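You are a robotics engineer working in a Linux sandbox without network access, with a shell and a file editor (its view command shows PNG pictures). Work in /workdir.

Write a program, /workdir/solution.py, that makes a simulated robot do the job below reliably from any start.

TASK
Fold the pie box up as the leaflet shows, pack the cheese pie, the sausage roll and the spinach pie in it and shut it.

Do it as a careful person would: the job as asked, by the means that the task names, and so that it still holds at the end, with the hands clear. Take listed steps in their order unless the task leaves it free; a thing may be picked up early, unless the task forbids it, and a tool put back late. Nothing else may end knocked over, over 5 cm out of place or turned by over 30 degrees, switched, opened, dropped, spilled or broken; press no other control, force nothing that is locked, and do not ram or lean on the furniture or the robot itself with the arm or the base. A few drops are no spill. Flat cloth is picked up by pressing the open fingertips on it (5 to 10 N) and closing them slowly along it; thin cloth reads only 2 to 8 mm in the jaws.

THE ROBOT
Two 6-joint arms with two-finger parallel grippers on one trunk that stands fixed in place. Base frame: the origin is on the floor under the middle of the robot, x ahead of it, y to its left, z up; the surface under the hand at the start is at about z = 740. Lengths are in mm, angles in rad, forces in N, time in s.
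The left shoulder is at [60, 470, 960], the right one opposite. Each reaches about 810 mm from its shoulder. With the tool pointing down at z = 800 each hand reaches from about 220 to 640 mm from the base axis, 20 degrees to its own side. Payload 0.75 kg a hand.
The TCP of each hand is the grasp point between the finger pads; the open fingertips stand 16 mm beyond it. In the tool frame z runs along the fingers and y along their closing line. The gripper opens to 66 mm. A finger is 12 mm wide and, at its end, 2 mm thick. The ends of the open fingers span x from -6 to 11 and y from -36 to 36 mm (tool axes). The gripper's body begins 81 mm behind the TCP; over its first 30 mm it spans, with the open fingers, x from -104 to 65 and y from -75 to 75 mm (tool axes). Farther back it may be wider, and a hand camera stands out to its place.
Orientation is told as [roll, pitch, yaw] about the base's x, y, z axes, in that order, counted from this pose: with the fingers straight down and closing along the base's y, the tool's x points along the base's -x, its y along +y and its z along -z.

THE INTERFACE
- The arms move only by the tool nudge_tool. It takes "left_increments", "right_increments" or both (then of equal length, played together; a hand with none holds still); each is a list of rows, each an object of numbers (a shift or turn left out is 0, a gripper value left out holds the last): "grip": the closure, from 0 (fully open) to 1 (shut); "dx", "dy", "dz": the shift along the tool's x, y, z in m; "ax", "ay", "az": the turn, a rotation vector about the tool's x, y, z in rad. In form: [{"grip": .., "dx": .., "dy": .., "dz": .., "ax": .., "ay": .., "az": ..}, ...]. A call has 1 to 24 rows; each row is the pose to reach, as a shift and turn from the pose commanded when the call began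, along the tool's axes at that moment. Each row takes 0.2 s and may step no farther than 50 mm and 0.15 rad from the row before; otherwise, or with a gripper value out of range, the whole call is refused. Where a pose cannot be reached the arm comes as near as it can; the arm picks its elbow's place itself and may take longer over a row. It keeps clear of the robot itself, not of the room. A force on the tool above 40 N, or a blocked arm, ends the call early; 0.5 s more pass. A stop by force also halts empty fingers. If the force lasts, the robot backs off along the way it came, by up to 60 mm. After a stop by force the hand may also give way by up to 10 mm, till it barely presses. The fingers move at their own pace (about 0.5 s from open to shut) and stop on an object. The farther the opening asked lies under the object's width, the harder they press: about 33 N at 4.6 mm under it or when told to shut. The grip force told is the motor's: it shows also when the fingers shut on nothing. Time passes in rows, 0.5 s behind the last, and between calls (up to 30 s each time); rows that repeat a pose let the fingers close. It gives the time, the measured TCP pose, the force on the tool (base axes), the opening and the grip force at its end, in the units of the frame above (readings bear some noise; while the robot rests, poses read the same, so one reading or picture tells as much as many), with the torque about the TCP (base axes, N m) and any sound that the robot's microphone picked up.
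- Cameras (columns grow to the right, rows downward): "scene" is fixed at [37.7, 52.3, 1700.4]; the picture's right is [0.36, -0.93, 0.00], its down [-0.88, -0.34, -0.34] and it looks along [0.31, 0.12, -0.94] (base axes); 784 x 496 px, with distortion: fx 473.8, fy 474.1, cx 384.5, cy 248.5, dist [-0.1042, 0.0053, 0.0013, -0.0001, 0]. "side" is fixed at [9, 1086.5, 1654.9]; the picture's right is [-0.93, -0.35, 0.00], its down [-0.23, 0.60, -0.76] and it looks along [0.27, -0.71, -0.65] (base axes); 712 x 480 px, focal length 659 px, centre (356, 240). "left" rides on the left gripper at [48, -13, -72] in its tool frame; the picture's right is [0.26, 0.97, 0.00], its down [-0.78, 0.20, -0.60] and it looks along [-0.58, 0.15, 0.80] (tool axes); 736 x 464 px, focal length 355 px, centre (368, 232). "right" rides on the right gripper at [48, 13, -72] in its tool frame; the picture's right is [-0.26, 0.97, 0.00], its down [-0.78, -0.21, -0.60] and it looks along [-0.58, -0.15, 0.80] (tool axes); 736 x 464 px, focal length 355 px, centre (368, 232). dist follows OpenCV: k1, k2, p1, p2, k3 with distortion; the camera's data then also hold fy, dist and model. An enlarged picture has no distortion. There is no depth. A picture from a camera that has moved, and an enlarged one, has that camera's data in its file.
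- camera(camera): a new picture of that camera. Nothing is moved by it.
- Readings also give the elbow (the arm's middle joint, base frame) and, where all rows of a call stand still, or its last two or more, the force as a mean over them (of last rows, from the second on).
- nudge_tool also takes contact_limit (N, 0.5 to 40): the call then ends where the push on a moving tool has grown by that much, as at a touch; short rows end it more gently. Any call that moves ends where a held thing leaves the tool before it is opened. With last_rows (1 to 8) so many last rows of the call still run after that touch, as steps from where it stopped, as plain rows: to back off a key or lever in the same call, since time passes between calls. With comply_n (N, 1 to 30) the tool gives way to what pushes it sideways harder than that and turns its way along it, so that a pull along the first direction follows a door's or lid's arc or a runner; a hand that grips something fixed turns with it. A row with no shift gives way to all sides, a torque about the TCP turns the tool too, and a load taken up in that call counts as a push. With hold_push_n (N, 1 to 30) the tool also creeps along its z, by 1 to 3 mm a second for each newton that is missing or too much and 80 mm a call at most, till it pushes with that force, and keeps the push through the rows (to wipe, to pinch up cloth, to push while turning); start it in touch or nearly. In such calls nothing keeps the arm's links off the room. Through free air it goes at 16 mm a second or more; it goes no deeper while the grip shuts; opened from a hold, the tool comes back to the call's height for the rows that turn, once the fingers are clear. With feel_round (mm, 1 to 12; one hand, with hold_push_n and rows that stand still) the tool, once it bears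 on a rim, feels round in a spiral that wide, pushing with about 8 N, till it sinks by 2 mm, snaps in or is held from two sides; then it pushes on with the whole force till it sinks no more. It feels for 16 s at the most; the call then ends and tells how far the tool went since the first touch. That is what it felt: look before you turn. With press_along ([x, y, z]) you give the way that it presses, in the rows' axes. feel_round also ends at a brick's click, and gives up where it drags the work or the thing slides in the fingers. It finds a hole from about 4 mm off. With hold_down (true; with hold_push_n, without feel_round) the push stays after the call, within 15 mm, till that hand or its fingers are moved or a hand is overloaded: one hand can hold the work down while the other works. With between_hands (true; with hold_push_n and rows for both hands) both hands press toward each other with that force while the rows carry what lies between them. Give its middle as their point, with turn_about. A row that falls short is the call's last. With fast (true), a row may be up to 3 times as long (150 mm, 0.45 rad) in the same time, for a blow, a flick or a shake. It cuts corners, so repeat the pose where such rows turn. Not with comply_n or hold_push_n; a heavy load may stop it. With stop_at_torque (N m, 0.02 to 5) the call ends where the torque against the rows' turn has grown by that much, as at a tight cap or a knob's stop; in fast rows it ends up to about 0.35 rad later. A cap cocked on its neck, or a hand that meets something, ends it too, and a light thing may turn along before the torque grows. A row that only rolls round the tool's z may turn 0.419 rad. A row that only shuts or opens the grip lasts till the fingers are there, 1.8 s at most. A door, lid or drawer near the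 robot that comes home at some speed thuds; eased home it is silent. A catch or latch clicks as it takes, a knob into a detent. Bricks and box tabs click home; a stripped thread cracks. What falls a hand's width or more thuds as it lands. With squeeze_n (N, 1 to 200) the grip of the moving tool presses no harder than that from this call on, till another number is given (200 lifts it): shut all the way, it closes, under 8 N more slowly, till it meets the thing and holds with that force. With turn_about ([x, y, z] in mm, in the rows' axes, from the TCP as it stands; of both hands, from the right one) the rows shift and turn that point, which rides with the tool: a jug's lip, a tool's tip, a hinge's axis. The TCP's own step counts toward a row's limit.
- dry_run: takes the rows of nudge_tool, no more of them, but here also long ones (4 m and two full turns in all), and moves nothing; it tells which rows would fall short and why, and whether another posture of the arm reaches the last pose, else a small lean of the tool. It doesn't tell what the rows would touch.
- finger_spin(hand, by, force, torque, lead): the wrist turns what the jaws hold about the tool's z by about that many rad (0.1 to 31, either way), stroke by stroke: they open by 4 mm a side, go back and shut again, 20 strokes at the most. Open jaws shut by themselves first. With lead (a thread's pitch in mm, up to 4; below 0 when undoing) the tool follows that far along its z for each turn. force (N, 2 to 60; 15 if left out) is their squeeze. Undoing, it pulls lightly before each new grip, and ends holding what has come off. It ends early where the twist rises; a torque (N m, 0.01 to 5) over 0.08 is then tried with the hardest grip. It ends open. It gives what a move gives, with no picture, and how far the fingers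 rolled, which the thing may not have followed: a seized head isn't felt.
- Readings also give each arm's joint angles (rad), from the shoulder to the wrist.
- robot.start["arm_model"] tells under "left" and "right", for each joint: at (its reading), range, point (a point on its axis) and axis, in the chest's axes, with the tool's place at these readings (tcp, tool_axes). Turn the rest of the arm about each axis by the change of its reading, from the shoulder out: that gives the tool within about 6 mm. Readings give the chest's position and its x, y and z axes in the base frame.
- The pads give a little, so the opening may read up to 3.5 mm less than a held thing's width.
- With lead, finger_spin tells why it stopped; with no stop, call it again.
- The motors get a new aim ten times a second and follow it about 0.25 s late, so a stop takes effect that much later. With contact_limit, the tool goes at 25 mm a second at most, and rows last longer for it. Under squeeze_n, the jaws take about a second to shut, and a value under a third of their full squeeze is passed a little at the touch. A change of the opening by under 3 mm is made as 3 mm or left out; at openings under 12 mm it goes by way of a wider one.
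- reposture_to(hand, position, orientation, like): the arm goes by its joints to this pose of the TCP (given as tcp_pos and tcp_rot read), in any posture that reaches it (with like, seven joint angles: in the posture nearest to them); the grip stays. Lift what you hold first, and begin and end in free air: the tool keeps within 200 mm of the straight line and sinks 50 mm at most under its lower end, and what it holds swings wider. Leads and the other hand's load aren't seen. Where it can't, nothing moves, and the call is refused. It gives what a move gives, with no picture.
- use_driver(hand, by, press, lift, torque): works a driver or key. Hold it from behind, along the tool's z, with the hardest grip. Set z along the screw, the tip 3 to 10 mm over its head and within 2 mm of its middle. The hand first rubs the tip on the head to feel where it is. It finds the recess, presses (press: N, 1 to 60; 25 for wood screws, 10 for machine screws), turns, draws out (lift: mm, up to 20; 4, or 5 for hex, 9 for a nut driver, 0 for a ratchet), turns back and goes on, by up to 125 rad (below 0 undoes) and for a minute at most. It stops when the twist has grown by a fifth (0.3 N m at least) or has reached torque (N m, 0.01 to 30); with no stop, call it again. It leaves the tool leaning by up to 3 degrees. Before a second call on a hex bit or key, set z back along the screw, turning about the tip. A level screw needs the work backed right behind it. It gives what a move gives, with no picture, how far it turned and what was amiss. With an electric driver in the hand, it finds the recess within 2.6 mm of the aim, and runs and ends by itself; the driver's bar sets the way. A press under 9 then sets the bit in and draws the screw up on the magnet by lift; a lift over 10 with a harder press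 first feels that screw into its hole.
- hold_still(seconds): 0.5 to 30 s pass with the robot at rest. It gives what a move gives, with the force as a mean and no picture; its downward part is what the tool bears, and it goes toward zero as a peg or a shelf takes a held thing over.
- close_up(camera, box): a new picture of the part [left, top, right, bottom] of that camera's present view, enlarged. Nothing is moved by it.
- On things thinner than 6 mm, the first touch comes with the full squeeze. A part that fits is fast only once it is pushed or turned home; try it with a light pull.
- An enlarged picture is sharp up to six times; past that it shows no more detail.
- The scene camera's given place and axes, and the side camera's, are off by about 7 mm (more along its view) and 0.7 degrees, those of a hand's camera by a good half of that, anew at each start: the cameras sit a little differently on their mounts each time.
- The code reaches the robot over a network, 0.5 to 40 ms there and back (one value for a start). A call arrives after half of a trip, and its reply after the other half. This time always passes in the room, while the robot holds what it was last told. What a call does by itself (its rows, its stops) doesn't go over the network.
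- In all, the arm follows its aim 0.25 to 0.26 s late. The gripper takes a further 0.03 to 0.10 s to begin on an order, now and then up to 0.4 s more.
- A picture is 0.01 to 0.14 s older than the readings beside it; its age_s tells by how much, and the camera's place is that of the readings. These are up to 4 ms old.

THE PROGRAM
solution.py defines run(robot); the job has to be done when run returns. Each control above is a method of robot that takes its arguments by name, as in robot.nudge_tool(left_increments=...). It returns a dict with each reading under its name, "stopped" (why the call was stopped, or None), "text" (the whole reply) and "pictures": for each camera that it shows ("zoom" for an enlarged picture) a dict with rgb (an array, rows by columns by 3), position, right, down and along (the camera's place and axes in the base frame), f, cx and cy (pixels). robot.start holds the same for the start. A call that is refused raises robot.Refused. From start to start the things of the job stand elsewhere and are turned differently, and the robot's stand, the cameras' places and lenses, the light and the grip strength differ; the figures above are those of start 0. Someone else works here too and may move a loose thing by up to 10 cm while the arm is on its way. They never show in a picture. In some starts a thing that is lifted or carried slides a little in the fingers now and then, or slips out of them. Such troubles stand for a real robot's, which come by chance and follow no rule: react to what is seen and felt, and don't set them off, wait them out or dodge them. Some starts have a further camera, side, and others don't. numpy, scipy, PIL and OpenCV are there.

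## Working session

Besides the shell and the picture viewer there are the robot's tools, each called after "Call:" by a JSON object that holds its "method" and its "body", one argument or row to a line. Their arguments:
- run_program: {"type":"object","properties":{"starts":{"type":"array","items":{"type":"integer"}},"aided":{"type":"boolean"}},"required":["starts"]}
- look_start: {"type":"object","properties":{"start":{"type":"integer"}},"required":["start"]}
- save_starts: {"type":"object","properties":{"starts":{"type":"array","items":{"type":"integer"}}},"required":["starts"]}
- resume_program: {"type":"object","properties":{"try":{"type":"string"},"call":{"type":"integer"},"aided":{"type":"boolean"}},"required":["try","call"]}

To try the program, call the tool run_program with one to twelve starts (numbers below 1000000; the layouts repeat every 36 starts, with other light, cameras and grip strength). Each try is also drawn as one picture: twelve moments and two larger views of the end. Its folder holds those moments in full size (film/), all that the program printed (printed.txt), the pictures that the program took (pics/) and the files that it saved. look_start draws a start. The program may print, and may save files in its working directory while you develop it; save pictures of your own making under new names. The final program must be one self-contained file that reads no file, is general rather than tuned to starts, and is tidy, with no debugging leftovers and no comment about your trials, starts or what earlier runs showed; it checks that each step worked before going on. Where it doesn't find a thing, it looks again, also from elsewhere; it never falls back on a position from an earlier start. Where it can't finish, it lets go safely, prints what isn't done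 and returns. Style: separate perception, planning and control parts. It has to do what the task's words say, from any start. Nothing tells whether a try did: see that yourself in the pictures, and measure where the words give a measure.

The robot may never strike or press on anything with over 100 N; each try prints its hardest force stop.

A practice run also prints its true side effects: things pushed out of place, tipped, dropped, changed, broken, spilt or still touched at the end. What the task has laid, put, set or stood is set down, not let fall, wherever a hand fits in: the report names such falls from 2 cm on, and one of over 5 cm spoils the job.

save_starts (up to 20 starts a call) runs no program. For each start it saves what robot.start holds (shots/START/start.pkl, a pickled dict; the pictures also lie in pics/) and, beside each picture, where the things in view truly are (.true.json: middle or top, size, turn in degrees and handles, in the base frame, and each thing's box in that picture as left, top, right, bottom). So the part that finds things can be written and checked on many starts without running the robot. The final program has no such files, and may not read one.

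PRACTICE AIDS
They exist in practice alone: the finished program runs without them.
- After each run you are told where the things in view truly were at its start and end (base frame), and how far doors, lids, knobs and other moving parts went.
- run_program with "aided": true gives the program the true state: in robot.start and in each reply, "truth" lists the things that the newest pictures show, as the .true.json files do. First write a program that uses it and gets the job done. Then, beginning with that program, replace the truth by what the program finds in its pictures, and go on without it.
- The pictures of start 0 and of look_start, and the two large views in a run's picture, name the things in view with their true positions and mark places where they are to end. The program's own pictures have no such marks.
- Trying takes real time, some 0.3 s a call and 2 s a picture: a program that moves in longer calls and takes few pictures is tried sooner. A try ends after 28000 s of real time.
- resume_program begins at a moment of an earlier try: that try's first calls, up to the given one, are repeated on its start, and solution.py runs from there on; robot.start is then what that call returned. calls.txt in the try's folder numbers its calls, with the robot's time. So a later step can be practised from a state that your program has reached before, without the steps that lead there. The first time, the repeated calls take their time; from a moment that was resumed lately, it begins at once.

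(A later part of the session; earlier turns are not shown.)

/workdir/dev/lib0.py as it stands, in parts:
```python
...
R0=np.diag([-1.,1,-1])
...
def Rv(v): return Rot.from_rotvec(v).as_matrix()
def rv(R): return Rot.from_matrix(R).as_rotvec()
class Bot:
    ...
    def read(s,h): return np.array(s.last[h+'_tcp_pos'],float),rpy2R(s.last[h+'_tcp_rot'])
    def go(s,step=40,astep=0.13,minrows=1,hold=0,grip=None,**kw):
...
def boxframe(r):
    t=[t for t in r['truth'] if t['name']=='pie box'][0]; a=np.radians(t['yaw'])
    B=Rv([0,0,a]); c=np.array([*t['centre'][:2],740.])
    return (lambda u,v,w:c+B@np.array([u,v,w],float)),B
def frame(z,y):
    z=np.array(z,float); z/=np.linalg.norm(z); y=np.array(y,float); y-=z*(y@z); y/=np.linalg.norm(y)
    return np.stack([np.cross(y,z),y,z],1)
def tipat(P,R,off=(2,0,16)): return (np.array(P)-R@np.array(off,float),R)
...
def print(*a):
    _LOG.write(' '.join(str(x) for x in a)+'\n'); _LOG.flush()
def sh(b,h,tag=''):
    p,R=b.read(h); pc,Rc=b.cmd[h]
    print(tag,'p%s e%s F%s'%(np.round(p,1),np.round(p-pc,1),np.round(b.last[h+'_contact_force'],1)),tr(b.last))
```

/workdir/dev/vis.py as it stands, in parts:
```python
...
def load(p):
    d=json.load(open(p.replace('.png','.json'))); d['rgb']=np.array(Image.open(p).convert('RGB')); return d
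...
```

View /workdir/pics/m.png

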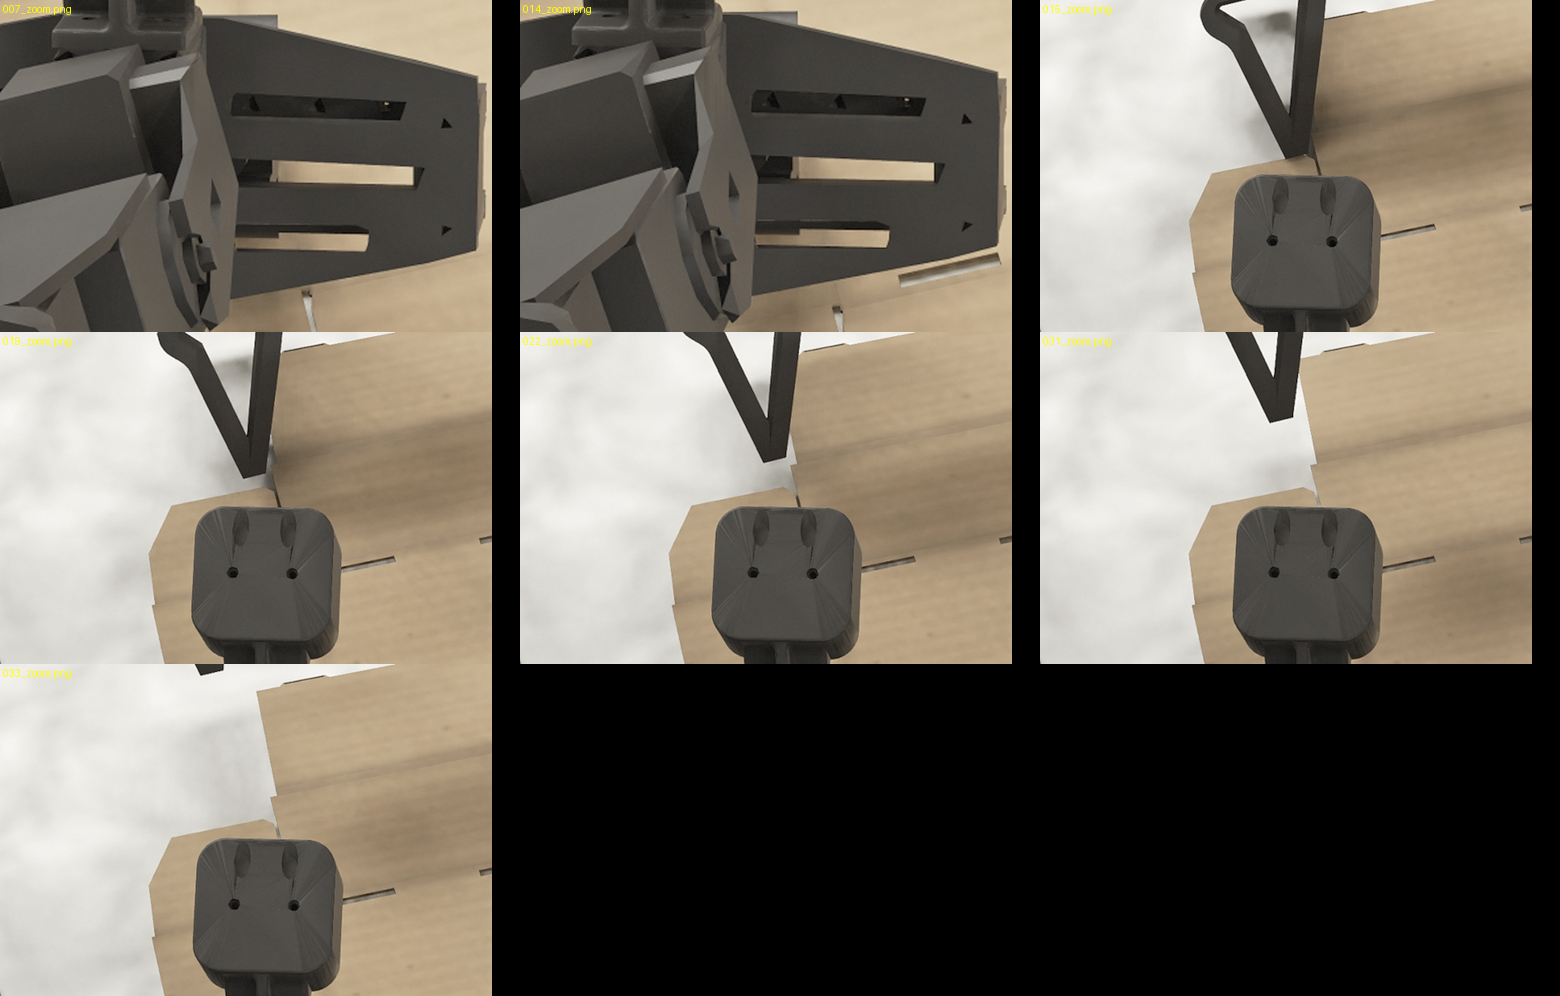

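```bash
cd /workdir; cat > dev/kin.py <<'E'
class Kin:
    def __init__(s,m,chest):
        k=[0,1,3,4,5,6]
        s.at=np.array(m['at'])[k]; s.rng=np.array(m['range'])[k]; s.pt=np.array(m['point'])[k]+chest; s.ax=np.array(m['axis'])[k]
        s.ax/=np.linalg.norm(s.ax,axis=1)[:,None]
        s.tcp=np.array(m['tcp'])+chest; U,_,V=np.linalg.svd(np.array(m['tool_axes']).T); s.R=U@V
    def fk(s,q):
        R=np.eye(3); t=np.zeros(3); A=[];P=[]
        for i in range(6):
            A.append(R@s.ax[i]); P.append(R@s.pt[i]+t)
            Q=Rv(s.ax[i]*(q[i]-s.at[i])); t=t+R@(s.pt[i]-Q@s.pt[i]); R=R@Q
        p=R@s.tcp+t; A=np.array(A); P=np.array(P)
        return p,R@s.R,np.vstack([np.cross(A,p-P).T,A.T])
    def ik(s,p,R,q):
        q=np.array(q,float)
        for _ in range(60):
            p1,R1,J=s.fk(q); e=np.r_[p-p1,200*rv(R@R1.T)]
            if np.linalg.norm(e)<0.02: break
            J[3:]*=200; d=np.linalg.solve(J.T@J+25*np.eye(6),J.T@e); q=np.clip(q+d*min(1,0.4/np.abs(d).max()),s.rng[:,0],s.rng[:,1])
        return q,np.linalg.norm(e)
def q6(r,h): return np.array(r[h+'_joint angles'])[[0,1,3,4,5,6]]
E
cat dev/lib0.py dev/kin.py > solution.py; cat >> solution.py <<'E'
def run(robot):
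    b=Bot(robot); W,B=boxframe(robot.start)
    K={h:Kin(robot.start['arm_model'][h],np.array([0,0,960.])) for h in('left','right')}
    np.set_printoptions(suppress=True,linewidth=200)
    def rec(tag):
        for h in('left','right'):
            q=q6(b.last,h); qc,_=K[h].ik(*b.cmd[h],q); p,R,J=K[h].fk(q); J[:3]/=1000
            qm,_=K[h].ik(*b.read(h),q)
            tau=J.T@np.r_[b.last[h+'_contact_force'],b.last[h+'_wrist_torque']]
            print(tag,h[0],'dq',np.round((qm-qc)*1000,0),'tau',np.round(tau,2),'F',b.last[h+'_contact_force'],'fk',np.round(p-b.read(h)[0],1))
    Rr=frame([0.25,0.65,-0.7],[-0.9,0.35,0])
    Rl=frame([0,0,-1],[0,1,0])
    rec('s')
    L=np.array([330,500,740.]); Q=np.array([300,-80,740.])
    def mv(d,k=1,hold=2,step=40):
        b.go(left=tipat(L+d,Rl),right=tipat(Q+np.array(d)*k,Rr),grip={'left':1,'right':1},hold=hold,step=step); rec(str(d))
    mv([0,0,80]); mv([0,0,80],hold=20); b.last=robot.hold_still(seconds=20); rec('still')
    mv([20,0,80]); mv([0,0,80]); mv([0,20,80]); mv([0,0,80]); mv([0,0,100]); mv([0,0,80])
    mv([0,0,20]); mv([0,0,-3],4,step=4); mv([0,0,-6],4,step=4); mv([4,0,-6],4); mv([-4,0,-6],4,step=4);  mv([0,4,-6],4,step=4); mv([0,-4,-6],4,step=4); mv([0,0,40])
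E
```

```text
(no output)
```

Call:
{"method": "run_program", "body": {
  "starts": [1],
  "aided": true
}}

```text
start 1: the program ran to its end; ended at 49 s after 17 calls; force stops 2, the hardest at 49 N; side effects: none; picture: runs/008_start1/film.png
truly, at the start (base frame, mm): pie box middle [371.0, 172.0, 741.0], turned -96.0 degrees; cheese pie middle [526.0, -306.0, 754.0], turned 54.0 degrees; pie box inside top [375.0, 171.0, 742.0], turned -96.0 degrees; sausage roll middle [455.0, -255.0, 755.0], turned 54.0 degrees; spinach pie middle [383.0, -203.0, 754.0], turned 54.0 degrees; pastry tray middle [455.0, -255.0, 744.0], turned 54.0 degrees; pie box front wall middle [281.0, 181.0, 741.0], turned to 0.0 degrees (shut 90.0, open 0.0); pie box right front ear middle [271.0, 67.0, 741.0], turned to -0.0 degrees (shut 90.0, open 0.0); pie box right outer wall middle [359.0, 49.0, 741.0], turned to -0.0 degrees (shut 90.0, open 0.0); pie box right wall top middle [356.0, 15.0, 741.0], turned to 0.0 degrees (shut 90.0, open 0.0); pie box back wall middle [461.0, 163.0, 741.0], turned to -0.0 degrees (shut 90.0, open 0.0); pie box right back ear middle [448.0, 49.0, 741.0], turned to 0.0 degrees (shut 90.0, open 0.0); pie box right inner wall middle [352.0, -18.0, 741.0], turned to 0.0 degrees (shut 90.0, open 0.0); pie box left front ear middle [294.0, 294.0, 741.0], turned to -0.0 degrees (shut 90.0, open 0.0); pie box left outer wall middle [383.0, 294.0, 741.0], turned to -0.0 degrees (shut 90.0, open 0.0); pie box left back ear middle [471.0, 277.0, 741.0], turned to 0.0 degrees (shut 90.0, open 0.0)
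truly, at the end (base frame, mm): pie box middle [371.0, 172.0, 741.0], turned -96.0 degrees; cheese pie middle [526.0, -306.0, 754.0], turned 54.0 degrees; pie box inside top [375.0, 171.0, 742.0], turned -96.0 degrees; sausage roll middle [455.0, -255.0, 755.0], turned 54.0 degrees; spinach pie middle [383.0, -203.0, 754.0], turned 54.0 degrees; pie box right inner wall middle [352.0, -18.0, 741.0], turned to 0.0 degrees (shut 90.0, open 0.0); pie box left inner wall middle [390.0, 362.0, 741.0], turned to 0.0 degrees (shut 90.0, open 0.0); pie box right wall top middle [356.0, 15.0, 741.0], turned to 0.0 degrees (shut 90.0, open 0.0); pie box right front ear middle [271.0, 67.0, 741.0], turned to -0.0 degrees (shut 90.0, open 0.0); pie box left wall top middle [386.0, 328.0, 741.0], turned to 0.0 degrees (shut 90.0, open 0.0); pie box right outer wall middle [359.0, 49.0, 741.0], turned to -0.0 degrees (shut 90.0, open 0.0); pie box left front ear middle [294.0, 294.0, 741.0], turned to -0.0 degrees (shut 90.0, open 0.0); pie box left outer wall middle [383.0, 294.0, 741.0], turned to -0.0 degrees (shut 90.0, open 0.0); pie box right back ear middle [448.0, 49.0, 741.0], turned to 0.0 degrees (shut 90.0, open 0.0); pastry tray middle [455.0, -255.0, 744.0], turned 54.0 degrees; pie box left back ear middle [471.0, 277.0, 741.0], turned to 0.0 degrees (shut 90.0, open 0.0)
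truly, parts that move: pie box front wall turns from 90 (shut) to 0 (open) degrees: 0 at the start, 0 to 0 on the way, 0 at the end; pie box right front ear turns from 90 (shut) to 0 (open) degrees: -0 at the start, -0 to -0 on the way, -0 at the end; pie box right outer wall turns from 90 (shut) to 0 (open) degrees: -0 at the start, -0 to -0 on the way, -0 at the end; pie box right wall top turns from 90 (shut) to 0 (open) degrees: 0 at the start, 0 to 0 on the way, 0 at the end; pie box back wall turns from 90 (shut) to 0 (open) degrees: -0 at the start, -0 to -0 on the way, -0 at the end; pie box right back ear turns from 90 (shut) to 0 (open) degrees: 0 at the start, 0 to 0 on the way, 0 at the end; pie box right inner wall turns from 90 (shut) to 0 (open) degrees: 0 at the start, 0 to 0 on the way, 0 at the end; pie box left front ear turns from 90 (shut) to 0 (open) degrees: -0 at the start, -0 to -0 on the way, -0 at the end
```

```bash
cd /workdir; grep -E ' l dq|STOP' runs/008*/log.txt; grep ' r dq' runs/008*/log.txt
```

```text
s l dq [0. 0. 0. 0. 0. 0.] tau [-0.16  0.01 -0.26 -0.09 -0.19 -0.02] F [1.0, -0.6, 0.2] fk [0.2 0.1 0.2]
[0, 0, 80] l dq [11. -8. -5. 19.  5. -7.] tau [ 0.05 -0.48 -0.63  0.12 -0.11  0.05] F [0.9, -0.3, 1.6] fk [ 0.2 -0.2  0.1]
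[0, 0, 80] l dq [  9.  -7.  -5.  22.   6. -11.] tau [ 0.22 -0.4  -0.62  0.1  -0.15  0.  ] F [1.1, -0.7, 1.2] fk [-0.1 -0.3  0.1]
still l dq [ 9. -5. -1. 21.  4. -9.] tau [ 0.08 -0.04  0.1   0.1   0.12  0.05] F [-0.3, -0.5, 0.5] fk [ 0.2 -0.   0.3]
[20, 0, 80] l dq [  1.  -7.  14.  24.  -2. -17.] tau [-0.17  0.35  1.4  -0.16  0.64 -0.04] F [-3.6, 0.4, 0.1] fk [0.3 0.  0.2]
[0, 0, 80] l dq [10.  6. -4. 24.  7. -7.] tau [-0.18  0.05 -1.13 -0.08 -0.66  0.02] F [3.5, 0.9, -1.6] fk [-0.3  0.3 -0. ]
[0, 20, 80] l dq [12. -1.  7. 25.  3. -8.] tau [0.17 0.13 0.19 0.13 0.12 0.04] F [-0.1, -0.8, -0.1] fk [ 0.1 -0.   0.1]
[0, 0, 80] l dq [  1.   7.  -5.  26.   4. -21.] tau [ 0.02 -0.12 -1.4  -0.04 -0.72 -0.05] F [4.0, 0.5, -1.1] fk [-0.4 -0.   0.1]
[0, 0, 100] l dq [  2.  13.  14.  26.  -6. -20.] tau [-0.22  0.8   0.87 -0.19  0.08 -0.04] F [-0.9, 0.9, -2.9] fk [0.2 0.2 0.3]
[0, 0, 80] l dq [  2.  -2.  -2.  25.  -3. -19.] tau [ 0.11 -0.7  -0.76  0.01 -0.1  -0.03] F [0.8, -0.2, 2.4] fk [-0.   0.1  0.1]
[0, 0, 20] l dq [ 16.  -6.  -8.  34.   6. -16.] tau [-0.18 -0.32 -0.21 -0.11  0.03 -0.04] F [0.1, 0.8, 1.3] fk [ 0.7 -0.1  0.3]
STOP stopped in row 7 (right hand): the force on the tool passed its limit at 45 N (the readings are from after the stop); the commanded pose is now the measured one
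[0, 0, -3] l dq [ 16. -27.  -9.  42.  40. -26.] tau [-0.03  0.19 -0.42 -0.02 -0.25 -0.02] F [1.4, 0.3, -1.6] fk [0.  0.  0.2]
[0, 0, -6] l dq [ 15. -39.  -8.  42.  42. -28.] tau [ 0.1   0.17  0.07  0.03  0.06 -0.01] F [0.2, -0.3, -0.4] fk [ 0.2 -0.1  0.3]
STOP stopped in row 3 (right hand): the force on the tool passed its limit at 49 N (the readings are from after the stop); the commanded pose is now the measured one
[4, 0, -6] l dq [ 13. -44.   3.  43.  32. -32.] tau [ 0.13 -0.2  -0.66  0.01 -0.26 -0.04] F [1.6, -0.2, -0.2] fk [-0.4 -0.1  0.4]
[-4, 0, -6] l dq [ 17. -34.  -3.  42.  39. -26.] tau [ 0.19  0.24 -0.89  0.08 -0.43  0.01] F [2.9, -0.5, -2.5] fk [-0.7 -0.1 -0.3]
[0, 4, -6] l dq [ 22. -42.  13.  43.  35. -21.] tau [0.39 0.96 1.28 0.17 0.4  0.04] F [-2.1, -1.8, -2.1] fk [-0.   0.5  0.3]
[0, -4, -6] l dq [  7. -40.   7.  41.  38. -32.] tau [ 0.02  0.09  0.06 -0.09  0.03 -0.07] F [0.0, 0.2, -0.2] fk [-0.3 -0.3  0.1]
[0, 0, 40] l dq [ 17. -37.  13.  31.  35. -13.] tau [0.04 1.14 1.16 0.02 0.21 0.01] F [-1.3, -0.3, -3.7] fk [0.3 0.4 0.1]
s r dq [0. 0. 0. 0. 0. 0.] tau [ 0.22  0.03  0.13  0.11  0.08 -0.03] F [-0.6, 0.2, -0.1] fk [-0.3 -0.2  0.1]
[0, 0, 80] r dq [ -8.  -4. -13.  -0.  -9.  -5.] tau [-0.22 -0.47 -0.58  0.04  0.05 -0.01] F [0.9, 0.5, 1.0] fk [-0.1 -0.2  0.2]
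[0, 0, 80] r dq [ -7.  -4. -10.   5.  -9. -10.] tau [-0.23 -0.41 -0.4   0.05  0.02  0.01] F [0.6, 0.1, 0.9] fk [-0.2 -0.2 -0.6]
still r dq [-6. -1. -7. -1. -7. -6.] tau [-0.1  -0.65 -0.17  0.04  0.08  0.02] F [-0.3, -0.8, 1.7] fk [0.  0.3 0.3]
[20, 0, 80] r dq [  6. -11.   7.   0. -14.  -6.] tau [ 0.56  0.05  1.01 -0.13 -0.02 -0.01] F [-2.8, -1.8, 0.8] fk [ 0.5 -0.3  0.5]
[0, 0, 80] r dq [ -7.   9. -12. -18.  -9.  12.] tau [-0.47  0.56 -1.15  0.12  0.04 -0.  ] F [3.5, 3.5, -2.7] fk [0.1 0.  0. ]
[0, 20, 80] r dq [ -4.  -9.  14.  23.  -2. -29.] tau [-0.15 -0.63  0.44 -0.03 -0.03 -0.01] F [-1.1, -2.7, 2.1] fk [-0.2 -0.5 -0.3]
[0, 0, 80] r dq [ -3.  14.  -7.   4.  -4. -11.] tau [ 0.22  1.01 -0.61  0.08 -0.    0.05] F [1.7, 4.0, -3.3] fk [-0.4  0.2 -0.3]
[0, 0, 100] r dq [ -2.  16.  -0.  -0.  -5. -12.] tau [-0.54  1.21  0.65 -0.04 -0.4  -0.02] F [1.4, -0.3, -2.9] fk [-0.3  0.4  0.1]
[0, 0, 80] r dq [-4. -6. -7. -8. -4. -4.] tau [-0.17 -0.87 -0.77  0.09  0.17  0.02] F [0.6, 0.4, 1.9] fk [-0.1  0.1  0.7]
[0, 0, 20] r dq [ -5. -11.   3. -13. -15.   2.] tau [ 0.06 -1.    0.27 -0.01  0.09  0.04] F [-1.5, -2.0, 3.5] fk [ 0.3 -1.  -0.7]
[0, 0, -3] r dq [-10. -68.  17. -18. -35.  19.] tau [-0.2  -1.05 -0.16  0.08  0.22  0.05] F [-0.4, -1.3, 2.9] fk [0.3 0.2 0.3]
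[0, 0, -6] r dq [ -12. -104.   34.  -22.  -37.   12.] tau [-0.84 -7.21  2.21 -0.06  0.67  0.03] F [-8.6, -16.8, 25.2] fk [-0.2 -0.3 -0.3]
[4, 0, -6] r dq [  16. -114.   62.   -3.  -27.    9.] tau [-0.27 -0.04 -0.14  0.06 -0.03  0.01] F [0.7, 0.0, 0.0] fk [-0.1 -0.3 -0.1]
[-4, 0, -6] r dq [  -8. -108.   44.   -7.  -29.    5.] tau [-1.52 -0.98 -1.94  0.44  0.38 -0.01] F [5.1, 2.0, 0.3] fk [ 0.1 -0.2  0.3]
[0, 4, -6] r dq [  10. -119.   69.   -2.  -24.   -5.] tau [-0.11 -0.46  0.57 -0.01  0.   -0.01] F [-1.2, -2.5, 2.0] fk [-0.1 -0.5 -0.2]
[0, -4, -6] r dq [  22. -112.   47.  -13.  -32.   18.] tau [ 0.25 -0.11 -1.48  0.12  0.33  0.06] F [1.8, 4.3, -1.7] fk [-0.2 -0.6  0.1]
[0, 0, 40] r dq [   3. -104.   54.  -54.  -36.   46.] tau [-0.15  1.45  1.14 -0.11 -0.51 -0.05] F [0.0, -0.9, -3.2] fk [ 0.4 -0.2 -0.1]
```

```bash
cd /workdir; python3 - <<'E'
import pickle
for s in range(0,20,2):
    d=pickle.load(open(f'shots/{s}/start.pkl','rb'))
    print(s,d['left_tcp_pos'],d['left_tcp_rot'],d['right_tcp_pos'],d['right_tcp_rot'],list(d['pictures']),d['pictures']['scene']['position'], d['chest position'])
E
cat dev/lib0.py dev/kin.py > solution.py; cat >> solution.py <<'E'
def run(robot):
    b=Bot(robot); D=[]
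    def rec(tag): D.append((tag,{k:v for k,v in b.last.items() if k not in('pictures','truth')},dict(b.cmd)))
    Rr=frame([0.25,0.65,-0.7],[-0.9,0.35,0])
    Rl=frame([0,0,-1],[0,1,0])
    rec('s')
    L=np.array([330,500,740.]); Q=np.array([300,-80,740.])
    def mv(d,hold=0,step=40,**kw):
        b.go(left=tipat(L+d,Rl),right=tipat(Q+d,Rr),grip={'left':1,'right':1},hold=hold,step=step,**kw); rec(str(d))
    mv([0,0,80])
    for ax in range(3):
        for x in (2,4,6,8,10,15,20,18,16,14,12,10,5,0):
            d=[0,0,80]; d[ax]+=x; mv(d)
    for z in (20,10,6,4,2,0,-2,-4): mv([0,0,z])
    for i in range(3): b.last=robot.hold_still(seconds=3); rec('still')
    for z in (-4,-4,-6,-4,-2,0,2,4,10,40): mv([0,0,z])
    b.go(left=tipat(L+[0,0,-20],Rl),step=5,contact_limit=4); rec('cl'); print(b.last['text'])
    b.go(left=b.cmd['left'],minrows=10,hold_push_n=5); rec('hp'); print(b.last['text'])
    b.go(left=b.cmd['left'],minrows=2); rec('0')
    p,R=b.cmd['left']; b.go(left=(p+[0,-30,0],R),step=3,hold_push_n=3); rec('wipe'); print(b.last['text'])
    print(robot.dry_run(left_increments=[dict(dz=-0.9)])['text'])
    pickle.dump(D,open('D.pkl','wb'))
E
```

```text
0 [379.7, 377.6, 1030.9] [0.005, 0.017, -0.002] [349.8, -30.5, 986.1] [-0.019, 0.014, 0.007] ['scene', 'right', 'left', 'side'] [  37.7   52.3 1700.4] [-0.0, -0.0, 960.0]
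2 [341.2, 92.3, 1030.0] [0.019, 0.014, -0.005] [307.2, -175.3, 1060.5] [-0.014, 0.016, 0.004] ['scene', 'right', 'left', 'side'] [  48.3  -14.3 2073.6] [0.1, -0.1, 959.9]
4 [323.0, 144.3, 1025.4] [0.018, 0.014, -0.003] [338.4, -97.8, 1032.6] [-0.016, 0.014, -0.005] ['scene', 'right', 'left', 'side'] [ 242.5  228.4 1766.9] [0.1, -0.1, 960.0]
6 [338.0, 105.4, 1042.6] [0.017, 0.014, -0.005] [332.4, -254.1, 1048.2] [-0.012, 0.014, 0.0] ['scene', 'right', 'left', 'side'] [ -53.9  101.7 2053.6] [-0.1, 0.1, 960.0]
8 [350.9, 28.8, 969.8] [0.019, 0.014, -0.007] [330.5, -256.4, 1056.2] [-0.012, 0.016, 0.0] ['scene', 'right', 'left', 'side'] [ -17.4  161.2 2027. ] [0.3, 0.0, 959.9]
10 [285.6, 46.8, 1043.8] [0.021, 0.011, -0.005] [413.2, -360.4, 980.9] [-0.005, 0.019, 0.004] ['scene', 'right', 'left', 'side'] [ 253.1  185.1 1738.1] [0.0, 0.1, 960.1]
12 [282.5, 63.3, 1059.2] [0.021, 0.012, -0.002] [474.0, -337.5, 986.7] [-0.007, 0.017, 0.003] ['scene', 'right', 'left', 'side'] [  62.8  -13.2 2117.5] [0.0, 0.0, 960.1]
14 [330.1, 126.5, 1014.8] [0.016, 0.016, -0.005] [380.8, -169.6, 982.3] [-0.016, 0.017, 0.004] ['scene', 'right', 'left', 'side'] [ -40.2   99.7 2085.9] [-0.0, -0.1, 960.0]
16 [287.4, 31.6, 1061.6] [0.021, 0.012, -0.005] [367.7, -258.5, 967.9] [-0.012, 0.016, 0.002] ['scene', 'right', 'left', 'side'] [ 201.7  202.3 1739.4] [-0.0, -0.3, 960.0]
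18 [350.5, 227.2, 979.9] [0.014, 0.016, -0.002] [283.4, -54.7, 1051.9] [-0.018, 0.011, 0.005] ['scene', 'right', 'left', 'side'] [ 258.3  352.5 1759.3] [0.1, 0.1, 959.9]
```

Call:
{"method": "run_program", "body": {
  "starts": [1]
}}

```text
start 1: the program ran to its end; ended at 66 s after 69 calls; force stops 1, the hardest at 41 N; side effects: none; picture: runs/009_start1/film.png
truly, at the start (base frame, mm): pie box middle [371.0, 172.0, 741.0], turned -96.0 degrees; cheese pie middle [526.0, -306.0, 754.0], turned 54.0 degrees; pie box inside top [375.0, 171.0, 742.0], turned -96.0 degrees; sausage roll middle [455.0, -255.0, 755.0], turned 54.0 degrees; spinach pie middle [383.0, -203.0, 754.0], turned 54.0 degrees; pastry tray middle [455.0, -255.0, 744.0], turned 54.0 degrees; pie box front wall middle [281.0, 181.0, 741.0], turned to 0.0 degrees (shut 90.0, open 0.0); pie box right front ear middle [271.0, 67.0, 741.0], turned to -0.0 degrees (shut 90.0, open 0.0); pie box right outer wall middle [359.0, 49.0, 741.0], turned to -0.0 degrees (shut 90.0, open 0.0); pie box right wall top middle [356.0, 15.0, 741.0], turned to 0.0 degrees (shut 90.0, open 0.0); pie box back wall middle [461.0, 163.0, 741.0], turned to -0.0 degrees (shut 90.0, open 0.0); pie box right back ear middle [448.0, 49.0, 741.0], turned to 0.0 degrees (shut 90.0, open 0.0); pie box right inner wall middle [352.0, -18.0, 741.0], turned to 0.0 degrees (shut 90.0, open 0.0); pie box left front ear middle [294.0, 294.0, 741.0], turned to -0.0 degrees (shut 90.0, open 0.0); pie box left outer wall middle [383.0, 294.0, 741.0], turned to -0.0 degrees (shut 90.0, open 0.0); pie box left back ear middle [471.0, 277.0, 741.0], turned to 0.0 degrees (shut 90.0, open 0.0)
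truly, at the end (base frame, mm): pie box middle [371.0, 172.0, 741.0], turned -96.0 degrees; cheese pie middle [526.0, -306.0, 754.0], turned 54.0 degrees; pie box inside top [375.0, 171.0, 742.0], turned -96.0 degrees; sausage roll middle [455.0, -255.0, 755.0], turned 54.0 degrees; spinach pie middle [383.0, -203.0, 754.0], turned 54.0 degrees; pie box right inner wall middle [352.0, -18.0, 741.0], turned to 0.0 degrees (shut 90.0, open 0.0); pie box left inner wall middle [390.0, 362.0, 741.0], turned to 0.0 degrees (shut 90.0, open 0.0); pie box right wall top middle [356.0, 15.0, 741.0], turned to 0.0 degrees (shut 90.0, open 0.0); pie box left wall top middle [386.0, 328.0, 741.0], turned to 0.0 degrees (shut 90.0, open 0.0); pie box right outer wall middle [359.0, 49.0, 741.0], turned to -0.0 degrees (shut 90.0, open 0.0); pie box right front ear middle [271.0, 67.0, 741.0], turned to -0.0 degrees (shut 90.0, open 0.0); pie box left outer wall middle [383.0, 294.0, 741.0], turned to -0.0 degrees (shut 90.0, open 0.0); pie box left front ear middle [294.0, 294.0, 741.0], turned to -0.0 degrees (shut 90.0, open 0.0); pie box right back ear middle [448.0, 49.0, 741.0], turned to 0.0 degrees (shut 90.0, open 0.0); pie box left back ear middle [471.0, 277.0, 741.0], turned to 0.0 degrees (shut 90.0, open 0.0); pastry tray middle [455.0, -255.0, 744.0], turned 54.0 degrees
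truly, parts that move: pie box front wall turns from 90 (shut) to 0 (open) degrees: 0 at the start, 0 to 0 on the way, 0 at the end; pie box right front ear turns from 90 (shut) to 0 (open) degrees: -0 at the start, -0 to -0 on the way, -0 at the end; pie box right outer wall turns from 90 (shut) to 0 (open) degrees: -0 at the start, -0 to -0 on the way, -0 at the end; pie box right wall top turns from 90 (shut) to 0 (open) degrees: 0 at the start, 0 to 0 on the way, 0 at the end; pie box back wall turns from 90 (shut) to 0 (open) degrees: -0 at the start, -0 to -0 on the way, -0 at the end; pie box right back ear turns from 90 (shut) to 0 (open) degrees: 0 at the start, 0 to 0 on the way, 0 at the end; pie box right inner wall turns from 90 (shut) to 0 (open) degrees: 0 at the start, 0 to 0 on the way, 0 at the end; pie box left front ear turns from 90 (shut) to 0 (open) degrees: -0 at the start, -0 to -0 on the way, -0 at the end
```

```bash
cd /workdir; grep -vE '^(right|chest|left_(elbow|finger|width|joint)|left joints|truth)' runs/009*/log.txt; cat > t.py <<'E'
exec(open('dev/lib0.py').read().split('_LOG=')[0]); exec(open('dev/kin.py').read())
import glob
np.set_printoptions(suppress=True,linewidth=200)
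D=pickle.load(open(glob.glob('runs/009*/D.pkl')[0],'rb'))
for tag,r,cmd in D:
    print('%-13s'%tag,end='')
    for h in('left','right'):
        print(np.round(r[h+'_tcp_pos']-cmd[h][0],1),r[h+'_contact_force'],end=' | ')
    print(r['time_s'])
E
python3 t.py
```

```text
STOP stopped in row 1 (right hand): the force on the tool passed its limit at 41 N (the readings are from after the stop); the commanded pose is now the measured one
STOP stopped in row 11 (left hand): the force on the tool changed by as much as was asked; the commanded pose now lies on the row's line, as far along as the tool got
time_s: 60.4
left_tcp_pos: [337.1, 497.2, 757.1]
left_tcp_rot: [-0.018, -0.016, 0.01]
left_contact_force: [2.5, 1.4, 2.6]
left_wrist_torque: [0.03, 0.04, 0.0]
stops so far: 1, the hardest at 41 N
stopped in row 11 (left hand): the force on the tool changed by as much as was asked; the commanded pose now lies on the row's line, as far along as the tool got
time_s: 62.9
left_tcp_pos: [337.1, 497.2, 757.1]
left_tcp_rot: [-0.018, -0.017, 0.012]
left_contact_force: [-0.8, 1.3, 7.6]
left_mean force: [-0.46, 1.5, 7.52]
left_wrist_torque: [0.05, 0.18, 0.0]
stops so far: 1, the hardest at 41 N
time_s: 66.3
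left_tcp_pos: [337.8, 467.7, 757.3]
left_tcp_rot: [-0.017, -0.012, 0.003]
left_contact_force: [1.3, -0.5, 1.5]
left_wrist_torque: [0.04, 0.08, -0.09]
stops so far: 1, the hardest at 41 N
left hand would fall short: row 1 (row 1: joint 5 at its end (1 is at the shoulder); short by 412.0 mm and 0.0 rad; no clear posture reaches the last pose from here)
s            [0. 0. 0.] [1.0, -0.6, 0.2] | [0. 0. 0.] [-0.6, 0.2, -0.1] | 0.0
[0, 0, 80]   [ 2.8 -5.6  3.3] [0.6, -0.1, 1.9] | [5.3 1.5 4.2] [0.3, -0.2, 0.8] | 3.2
[2, 0, 80]   [ 1.  -5.6  1.9] [0.4, -0.3, 1.4] | [1.7 1.2 2.9] [-1.4, -0.9, 1.9] | 3.9
[4, 0, 80]   [-1.  -6.   0.6] [-0.9, -0.4, 1.2] | [-0.3  0.7  2.5] [-0.5, 0.2, 1.0] | 4.6
[6, 0, 80]   [-3.3 -6.1  0.1] [-3.4, 0.1, 0.8] | [-0.4 -1.   1.7] [-2.1, -2.6, 1.9] | 5.3
[8, 0, 80]   [-3.9 -5.9 -1.4] [-3.2, -1.1, 0.1] | [-1.  -2.3  0.5] [-2.8, -2.8, 1.9] | 6.1
[10, 0, 80]  [-3.8 -5.8 -0.6] [-3.9, -0.7, 0.2] | [-0.9 -3.   0.5] [-3.1, -1.7, 1.1] | 6.8
[15, 0, 80]  [-4.4 -5.2 -2. ] [-4.0, 0.5, 0.0] | [-0.2 -2.6  0.2] [-2.3, -2.3, 1.0] | 7.5
[20, 0, 80]  [-3.5 -4.7 -2.5] [-2.9, -1.7, 0.5] | [-0.3 -2.4 -0.1] [-1.7, -2.4, 1.1] | 8.2
[18, 0, 80]  [-1.5 -4.7 -2.4] [-0.5, -0.4, -0.8] | [ 2.2 -2.3  0. ] [-1.2, -0.8, 0.2] | 8.9
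[16, 0, 80]  [ 0.4 -4.7 -2.4] [1.7, -0.6, -0.5] | [ 5.4 -2.3  0.6] [0.5, -0.6, 0.5] | 9.7
[14, 0, 80]  [ 0.7 -5.1 -2.9] [4.1, 0.7, -1.3] | [ 5.3 -0.4  1.1] [1.8, 0.9, -0.4] | 10.4
[12, 0, 80]  [ 0.6 -5.  -3.2] [4.0, 0.6, -1.5] | [ 5.5 -0.1  0.5] [2.3, 1.5, 0.0] | 11.1
[10, 0, 80]  [ 0.7 -5.2 -2.3] [3.6, 0.3, -1.9] | [5.5 0.9 0. ] [1.5, 1.1, -1.3] | 11.8
[5, 0, 80]   [ 1.8 -5.6 -3. ] [3.9, 0.9, -1.4] | [ 4.4 -1.7 -4. ] [2.3, 2.2, -2.7] | 12.5
[0, 0, 80]   [ 2.2 -5.8 -2.2] [4.0, -0.2, -2.1] | [ 4.5 -1.  -3.3] [2.3, 2.6, -2.9] | 13.2
[0, 2, 80]   [ 1.4 -6.1 -2.1] [5.0, -1.2, -0.5] | [ 4.  -2.6 -3.5] [1.9, 1.4, -1.9] | 14.0
[0, 4, 80]   [ 1.5 -5.8 -2.1] [3.0, -0.4, -1.0] | [ 2.7 -4.5 -4.2] [0.5, -0.5, -1.6] | 14.7
[0, 6, 80]   [ 1.1 -4.7 -2.1] [3.6, -0.7, -0.9] | [ 1.3 -4.4 -3.6] [-1.1, -2.3, 1.0] | 15.5
[0, 8, 80]   [ 0.6 -5.6 -2. ] [2.5, -0.7, -1.4] | [ 1.5 -4.6 -2.6] [-1.6, -2.3, 1.5] | 16.2
[0, 10, 80]  [ 0.5 -5.3 -2.1] [2.7, -0.5, 0.4] | [ 2.3 -4.8 -1.4] [-1.6, -3.4, 1.1] | 16.9
[0, 15, 80]  [-0.7 -5.6 -2. ] [1.2, -1.7, -1.4] | [ 2.4 -4.3  0.2] [-2.1, -3.8, 1.9] | 17.6
[0, 20, 80]  [-1.5 -6.  -2.2] [1.1, -1.2, 0.9] | [ 1.6 -4.2  0.3] [-1.9, -3.1, 1.4] | 18.4
[0, 18, 80]  [-1.5 -3.6 -2.2] [1.5, -0.2, -1.4] | [ 1.8 -2.1  0.3] [-0.3, -1.2, 0.9] | 19.1
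[0, 16, 80]  [-1.5 -2.7 -2.3] [2.6, 0.8, -1.6] | [1.7 0.7 1.1] [-0.4, -0.2, 1.1] | 19.8
[0, 14, 80]  [-1.1 -2.3 -2.1] [1.0, 0.2, -0.7] | [1.2 2.2 0.6] [0.6, 2.4, 0.1] | 20.5
[0, 12, 80]  [-0.7 -1.8 -2.1] [2.5, 0.9, -1.3] | [ 1.8  2.8 -0.2] [1.3, 1.7, -1.0] | 21.2
[0, 10, 80]  [-0.1 -2.4 -2.2] [1.7, -0.1, -1.0] | [ 1.4  2.6 -1.8] [1.7, 2.6, -1.9] | 21.9
[0, 5, 80]   [ 0.6 -2.8 -2.1] [3.3, 1.5, -0.6] | [ 1.6  1.  -4.5] [2.1, 3.2, -2.6] | 22.7
[0, 0, 80]   [ 1.2 -2.8 -2. ] [2.6, 1.6, -1.8] | [ 0.7  1.5 -3.6] [2.0, 2.9, -1.9] | 23.4
[0, 0, 82]   [ 0.7 -3.3 -3.4] [2.5, 0.7, -1.2] | [ 0.7  2.1 -4.4] [1.4, 3.3, -1.9] | 24.1
[0, 0, 84]   [-0.4 -3.8 -4.7] [2.0, 1.0, -2.0] | [ 0.8  1.8 -4.3] [1.5, 3.9, -4.0] | 24.8
[0, 0, 86]   [-0.8 -3.8 -4.7] [1.8, 0.5, -2.2] | [ 0.8  1.6 -3.4] [2.6, 3.1, -3.4] | 25.5
[0, 0, 88]   [-2.4 -4.3 -5. ] [0.2, 0.3, -1.8] | [ 0.7  1.  -4.3] [0.7, 1.9, -2.7] | 26.3
[0, 0, 90]   [-2.9 -4.3 -4.5] [0.3, 0.1, -3.0] | [ 1.   0.7 -4.8] [1.3, 2.8, -3.0] | 27.0
[0, 0, 95]   [-4.2 -4.3 -5.7] [-0.2, 0.7, -2.2] | [ 0.9  0.4 -5.7] [0.4, 1.4, -2.3] | 27.7
[0, 0, 100]  [-5.3 -4.9 -4.6] [-0.5, -0.2, -1.8] | [ 0.5 -0.4 -5.5] [0.2, 1.9, -2.6] | 28.4
[0, 0, 98]   [-4.2 -4.5 -2.3] [0.0, 0.0, -1.9] | [ 1.4 -0.5 -2.7] [1.1, 1.7, -1.1] | 29.1
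[0, 0, 96]   [-2.5 -4.2 -0.4] [-2.0, -0.2, 0.7] | [ 1.8  0.2 -0.2] [0.9, 0.5, -0.3] | 29.9
[0, 0, 94]   [-0.7 -4.1  0.3] [-0.3, 1.0, 1.6] | [2.4 0.9 2.7] [0.4, -0.4, 1.9] | 30.6
[0, 0, 92]   [-0.2 -4.   0.2] [-1.9, -0.9, 1.8] | [3.  1.7 4.9] [-1.0, 0.6, 1.1] | 31.3
[0, 0, 90]   [ 0.5 -3.7  0.3] [-0.9, -0.2, 1.4] | [2.6 1.6 5.1] [-1.2, 0.7, 2.0] | 32.0
[0, 0, 85]   [ 3.3 -3.5  1.8] [1.3, -0.5, 1.8] | [2.7 1.7 5.9] [0.2, 0.2, 1.6] | 32.7
[0, 0, 80]   [ 2.7 -3.5  2. ] [1.0, 0.4, 1.7] | [3.1 2.  6.7] [-0.1, 2.0, 2.3] | 33.4
[0, 0, 20]   [ 4.5 -3.1  1.7] [1.3, 0.5, 2.0] | [ 0.8 -1.6  2.5] [-1.3, -2.1, 2.3] | 34.4
[0, 0, 10]   [ 4.8 -3.1  1.6] [1.0, 0.3, 1.6] | [ 0.3 -2.5  2.5] [-1.2, -1.8, 3.6] | 35.1
[0, 0, 6]    [ 4.2 -3.3  2.3] [1.3, 0.6, 1.0] | [ 0.9 -2.   3.6] [-6.1, -9.5, 10.4] | 35.8
[0, 0, 4]    [ 4.1 -3.4  2.6] [1.0, 0.4, 2.3] | [ 1.3 -1.6  5.6] [-6.6, -10.1, 14.7] | 36.5
[0, 0, 2]    [ 3.6 -3.5  1.5] [0.7, -0.5, 1.5] | [ 1.9 -1.2  7.3] [-8.7, -13.6, 18.7] | 37.2
[0, 0, 0]    [ 3.1 -3.7  1.7] [0.8, 0.1, 1.8] | [ 2.  -1.   9.2] [-10.6, -19.2, 25.5] | 37.9
[0, 0, -2]   [ 2.9 -3.9  3.3] [-1.7, 1.0, 5.2] | [ 1.   0.3 11.5] [-0.7, 0.3, 0.1] | 39.2
[0, 0, -4]   [ 2.9 -3.9  5.3] [-4.7, 1.3, 8.4] | [ 1.3  0.2 13.6] [-0.9, -1.4, 2.2] | 39.9
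still        [ 3.  -3.8  5.2] [-3.7, 0.5, 10.2] | [ 1.5  0.4 13.5] [-2.0, -2.8, 4.0] | 43.4
still        [ 3.  -3.8  5.2] [-4.3, 0.2, 9.1] | [ 1.7  0.6 13.3] [-2.9, -4.9, 7.8] | 46.9
still        [ 3.2 -3.9  5. ] [-3.3, 0.2, 9.8] | [ 1.7  0.6 13.3] [-3.2, -5.6, 7.8] | 50.4
[0, 0, -4]   [ 3.2 -3.9  5. ] [-3.4, 0.3, 8.7] | [ 1.7  0.6 13.3] [-2.5, -5.7, 7.3] | 51.1
[0, 0, -4]   [ 3.2 -3.8  5. ] [-3.5, 0.3, 9.3] | [ 1.7  0.6 13.3] [-2.7, -4.4, 7.2] | 51.8
[0, 0, -6]   [ 3.3 -3.8  7. ] [-4.8, 0.3, 17.0] | [ 1.8  0.6 15.3] [-2.9, -5.4, 8.3] | 52.5
[0, 0, -4]   [ 3.3 -3.8  5. ] [-5.5, 0.0, 15.7] | [ 1.8  0.7 13.2] [-2.0, -3.9, 4.7] | 53.3
[0, 0, -2]   [ 3.2 -3.8  3. ] [-1.9, -0.8, 7.3] | [ 1.7  0.6 11.3] [-2.3, -4.7, 7.5] | 54.0
[0, 0, 0]    [ 3.1 -4.   1.2] [0.1, -0.7, -0.9] | [1.3 0.4 9.3] [0.3, 1.2, -1.7] | 54.7
[0, 0, 2]    [ 2.  -4.2  0.1] [1.8, 0.4, -2.5] | [ 1.1 -0.3  7.5] [0.8, 3.2, -2.4] | 55.4
[0, 0, 4]    [ 1.7 -4.2 -0.4] [1.0, -0.3, -2.3] | [ 1.  -0.1  7.6] [0.9, 2.9, -4.2] | 56.1
[0, 0, 10]   [ 2.6 -3.4  1. ] [1.4, 0.8, -2.7] | [1.3 0.1 8.1] [1.6, 2.3, -4.9] | 56.9
[0, 0, 40]   [-0.3 -3.9 -2.5] [-0.4, 0.6, -2.1] | [1.7 0.3 7.2] [1.2, 3.0, -2.7] | 57.6
cl           [ 5.1 -2.8 21.1] [2.5, 1.4, 2.6] | [ 1.1 -0.8  6.8] [-0.3, 0.3, -1.2] | 60.4
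hp           [ 5.1 -2.8 21.1] [-0.8, 1.3, 7.6] | [ 1.  -0.8  6.8] [0.4, 0.6, -0.5] | 62.9
0            [ 5.1 -2.8 21. ] [-0.1, 1.2, 8.2] | [ 1.  -0.8  6.8] [0.2, 0.4, -0.3] | 63.8
wipe         [ 5.8 -2.3 21.3] [1.3, -0.5, 1.5] | [ 1.  -0.9  6.8] [-0.4, 0.5, -0.1] | 66.3
```

```bash
cd /workdir; cat dev/lib0.py dev/kin.py > solution.py; cat >> solution.py <<'E'
def run(robot):
    b=Bot(robot); b.cmd={h:(b.cmd[h][0],R0) for h in b.cmd}
    b.go(right=([300,-300,1000],R0))
    def sync(h): b.cmd[h]=(b.read(h)[0],b.cmd[h][1])
    def test(name,R,g,d):
        W,B=boxframe(b.last if 'truth' in b.last else robot.start)
        b.go(left=tipat(W(0,20,40),R),grip={'left':g},hold=2); sh(b,'left',name)
        b.go(left=tipat(W(0,20,-15),R),step=4,contact_limit=3); sync('left'); sh(b,'left','  touch')
        ax=(R.T@[0,0,-1.]).tolist()
        b.go(left=b.cmd['left'],minrows=5,hold_push_n=8,press_along=ax); sh(b,'left','  press')
        for k in (1,1,-1,-1):
            p,_=b.cmd['left']; b.go(left=(p+k*np.array(d),R),step=3,hold_push_n=8,press_along=ax); sh(b,'left','  drag')
        p,_=b.cmd['left']; b.go(left=(p+[0,0,50],R)); sync('left')
    robot.camera(camera='scene'); b.last=robot.hold_still(seconds=0.5)
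    test('vert closed',R0,1,[0,20,0])
    test('vert open',R0,0,[0,20,0])
    z=[0,-0.5,-0.866]
    test('tilt about closing',frame(z,[1,0,0]),1,[0,20,0])
    test('tilt about x',frame(z,[0,1,0]),1,[0,20,0])
    test('tilt about x open',frame(z,[0,1,0]),0.5,[0,20,0])
E
```

```text
(no output)
```

Call:
{"method": "run_program", "body": {
  "starts": [1],
  "aided": true
}}

```text
start 1: the program ran to its end; ended at 80 s after 43 calls; force stops 0; side effects: none; picture: runs/010_start1/film.png
truly, at the start (base frame, mm): pie box middle [371.0, 172.0, 741.0], turned -96.0 degrees; cheese pie middle [526.0, -306.0, 754.0], turned 54.0 degrees; pie box inside top [375.0, 171.0, 742.0], turned -96.0 degrees; sausage roll middle [455.0, -255.0, 755.0], turned 54.0 degrees; spinach pie middle [383.0, -203.0, 754.0], turned 54.0 degrees; pastry tray middle [455.0, -255.0, 744.0], turned 54.0 degrees; pie box front wall middle [281.0, 181.0, 741.0], turned to 0.0 degrees (shut 90.0, open 0.0); pie box right front ear middle [271.0, 67.0, 741.0], turned to -0.0 degrees (shut 90.0, open 0.0); pie box right outer wall middle [359.0, 49.0, 741.0], turned to -0.0 degrees (shut 90.0, open 0.0); pie box right wall top middle [356.0, 15.0, 741.0], turned to 0.0 degrees (shut 90.0, open 0.0); pie box back wall middle [461.0, 163.0, 741.0], turned to -0.0 degrees (shut 90.0, open 0.0); pie box right back ear middle [448.0, 49.0, 741.0], turned to 0.0 degrees (shut 90.0, open 0.0); pie box right inner wall middle [352.0, -18.0, 741.0], turned to 0.0 degrees (shut 90.0, open 0.0); pie box left front ear middle [294.0, 294.0, 741.0], turned to -0.0 degrees (shut 90.0, open 0.0); pie box left outer wall middle [383.0, 294.0, 741.0], turned to -0.0 degrees (shut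 90.0, open 0.0); pie box left back ear middle [471.0, 277.0, 741.0], turned to 0.0 degrees (shut 90.0, open 0.0)
truly, at the end (base frame, mm): pie box middle [387.0, 196.0, 741.0], turned -91.0 degrees; cheese pie middle [526.0, -306.0, 754.0], turned 54.0 degrees; pie box inside top [391.0, 196.0, 742.0], turned -91.0 degrees; sausage roll middle [455.0, -255.0, 755.0], turned 54.0 degrees; spinach pie middle [383.0, -203.0, 754.0], turned 54.0 degrees; pie box back wall middle [478.0, 195.0, 741.0], turned to 0.0 degrees (shut 90.0, open 0.0); pie box front wall middle [297.0, 197.0, 741.0], turned to 0.1 degrees (shut 90.0, open 0.0); pie box left outer wall middle [389.0, 319.0, 741.0], turned to 0.0 degrees (shut 90.0, open 0.0); pie box right outer wall middle [386.0, 73.0, 741.0], turned to 0.0 degrees (shut 90.0, open 0.0); pie box left back ear middle [478.0, 309.0, 741.0], turned to 0.2 degrees (shut 90.0, open 0.0); pie box right back ear middle [475.0, 80.0, 741.0], turned to 0.0 degrees (shut 90.0, open 0.0); pie box left front ear middle [300.0, 311.0, 741.0], turned to 0.1 degrees (shut 90.0, open 0.0); pie box left wall top middle [389.0, 353.0, 741.0], turned to -0.0 degrees (shut 90.0, open 0.0); pie box right front ear middle [297.0, 82.0, 741.0], turned to 0.0 degrees (shut 90.0, open 0.0); pie box lid middle [567.0, 194.0, 741.0], turned to -0.0 degrees (shut 90.0, open 0.0); pie box right wall top middle [386.0, 38.0, 741.0], turned to 0.0 degrees (shut 90.0, open 0.0)
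truly, parts that move: pie box front wall turns from 90 (shut) to 0 (open) degrees: 0 at the start, 0 to 0.1 on the way, 0.1 at the end; pie box right front ear turns from 90 (shut) to 0 (open) degrees: -0 at the start, -0 to -0 on the way, 0 at the end; pie box right outer wall turns from 90 (shut) to 0 (open) degrees: -0 at the start, -0 to 0.4 on the way, 0 at the end; pie box right wall top turns from 90 (shut) to 0 (open) degrees: 0 at the start, 0 to 0.1 on the way, 0 at the end; pie box back wall turns from 90 (shut) to 0 (open) degrees: -0 at the start, -0 to -0 on the way, 0 at the end; pie box right back ear turns from 90 (shut) to 0 (open) degrees: 0 at the start, 0 to 0 on the way, 0 at the end; pie box right inner wall turns from 90 (shut) to 0 (open) degrees: 0 at the start, 0 to 0 on the way, 0 at the end; pie box left front ear turns from 90 (shut) to 0 (open) degrees: -0 at the start, -0 to 0.1 on the way, 0.1 at the end
```

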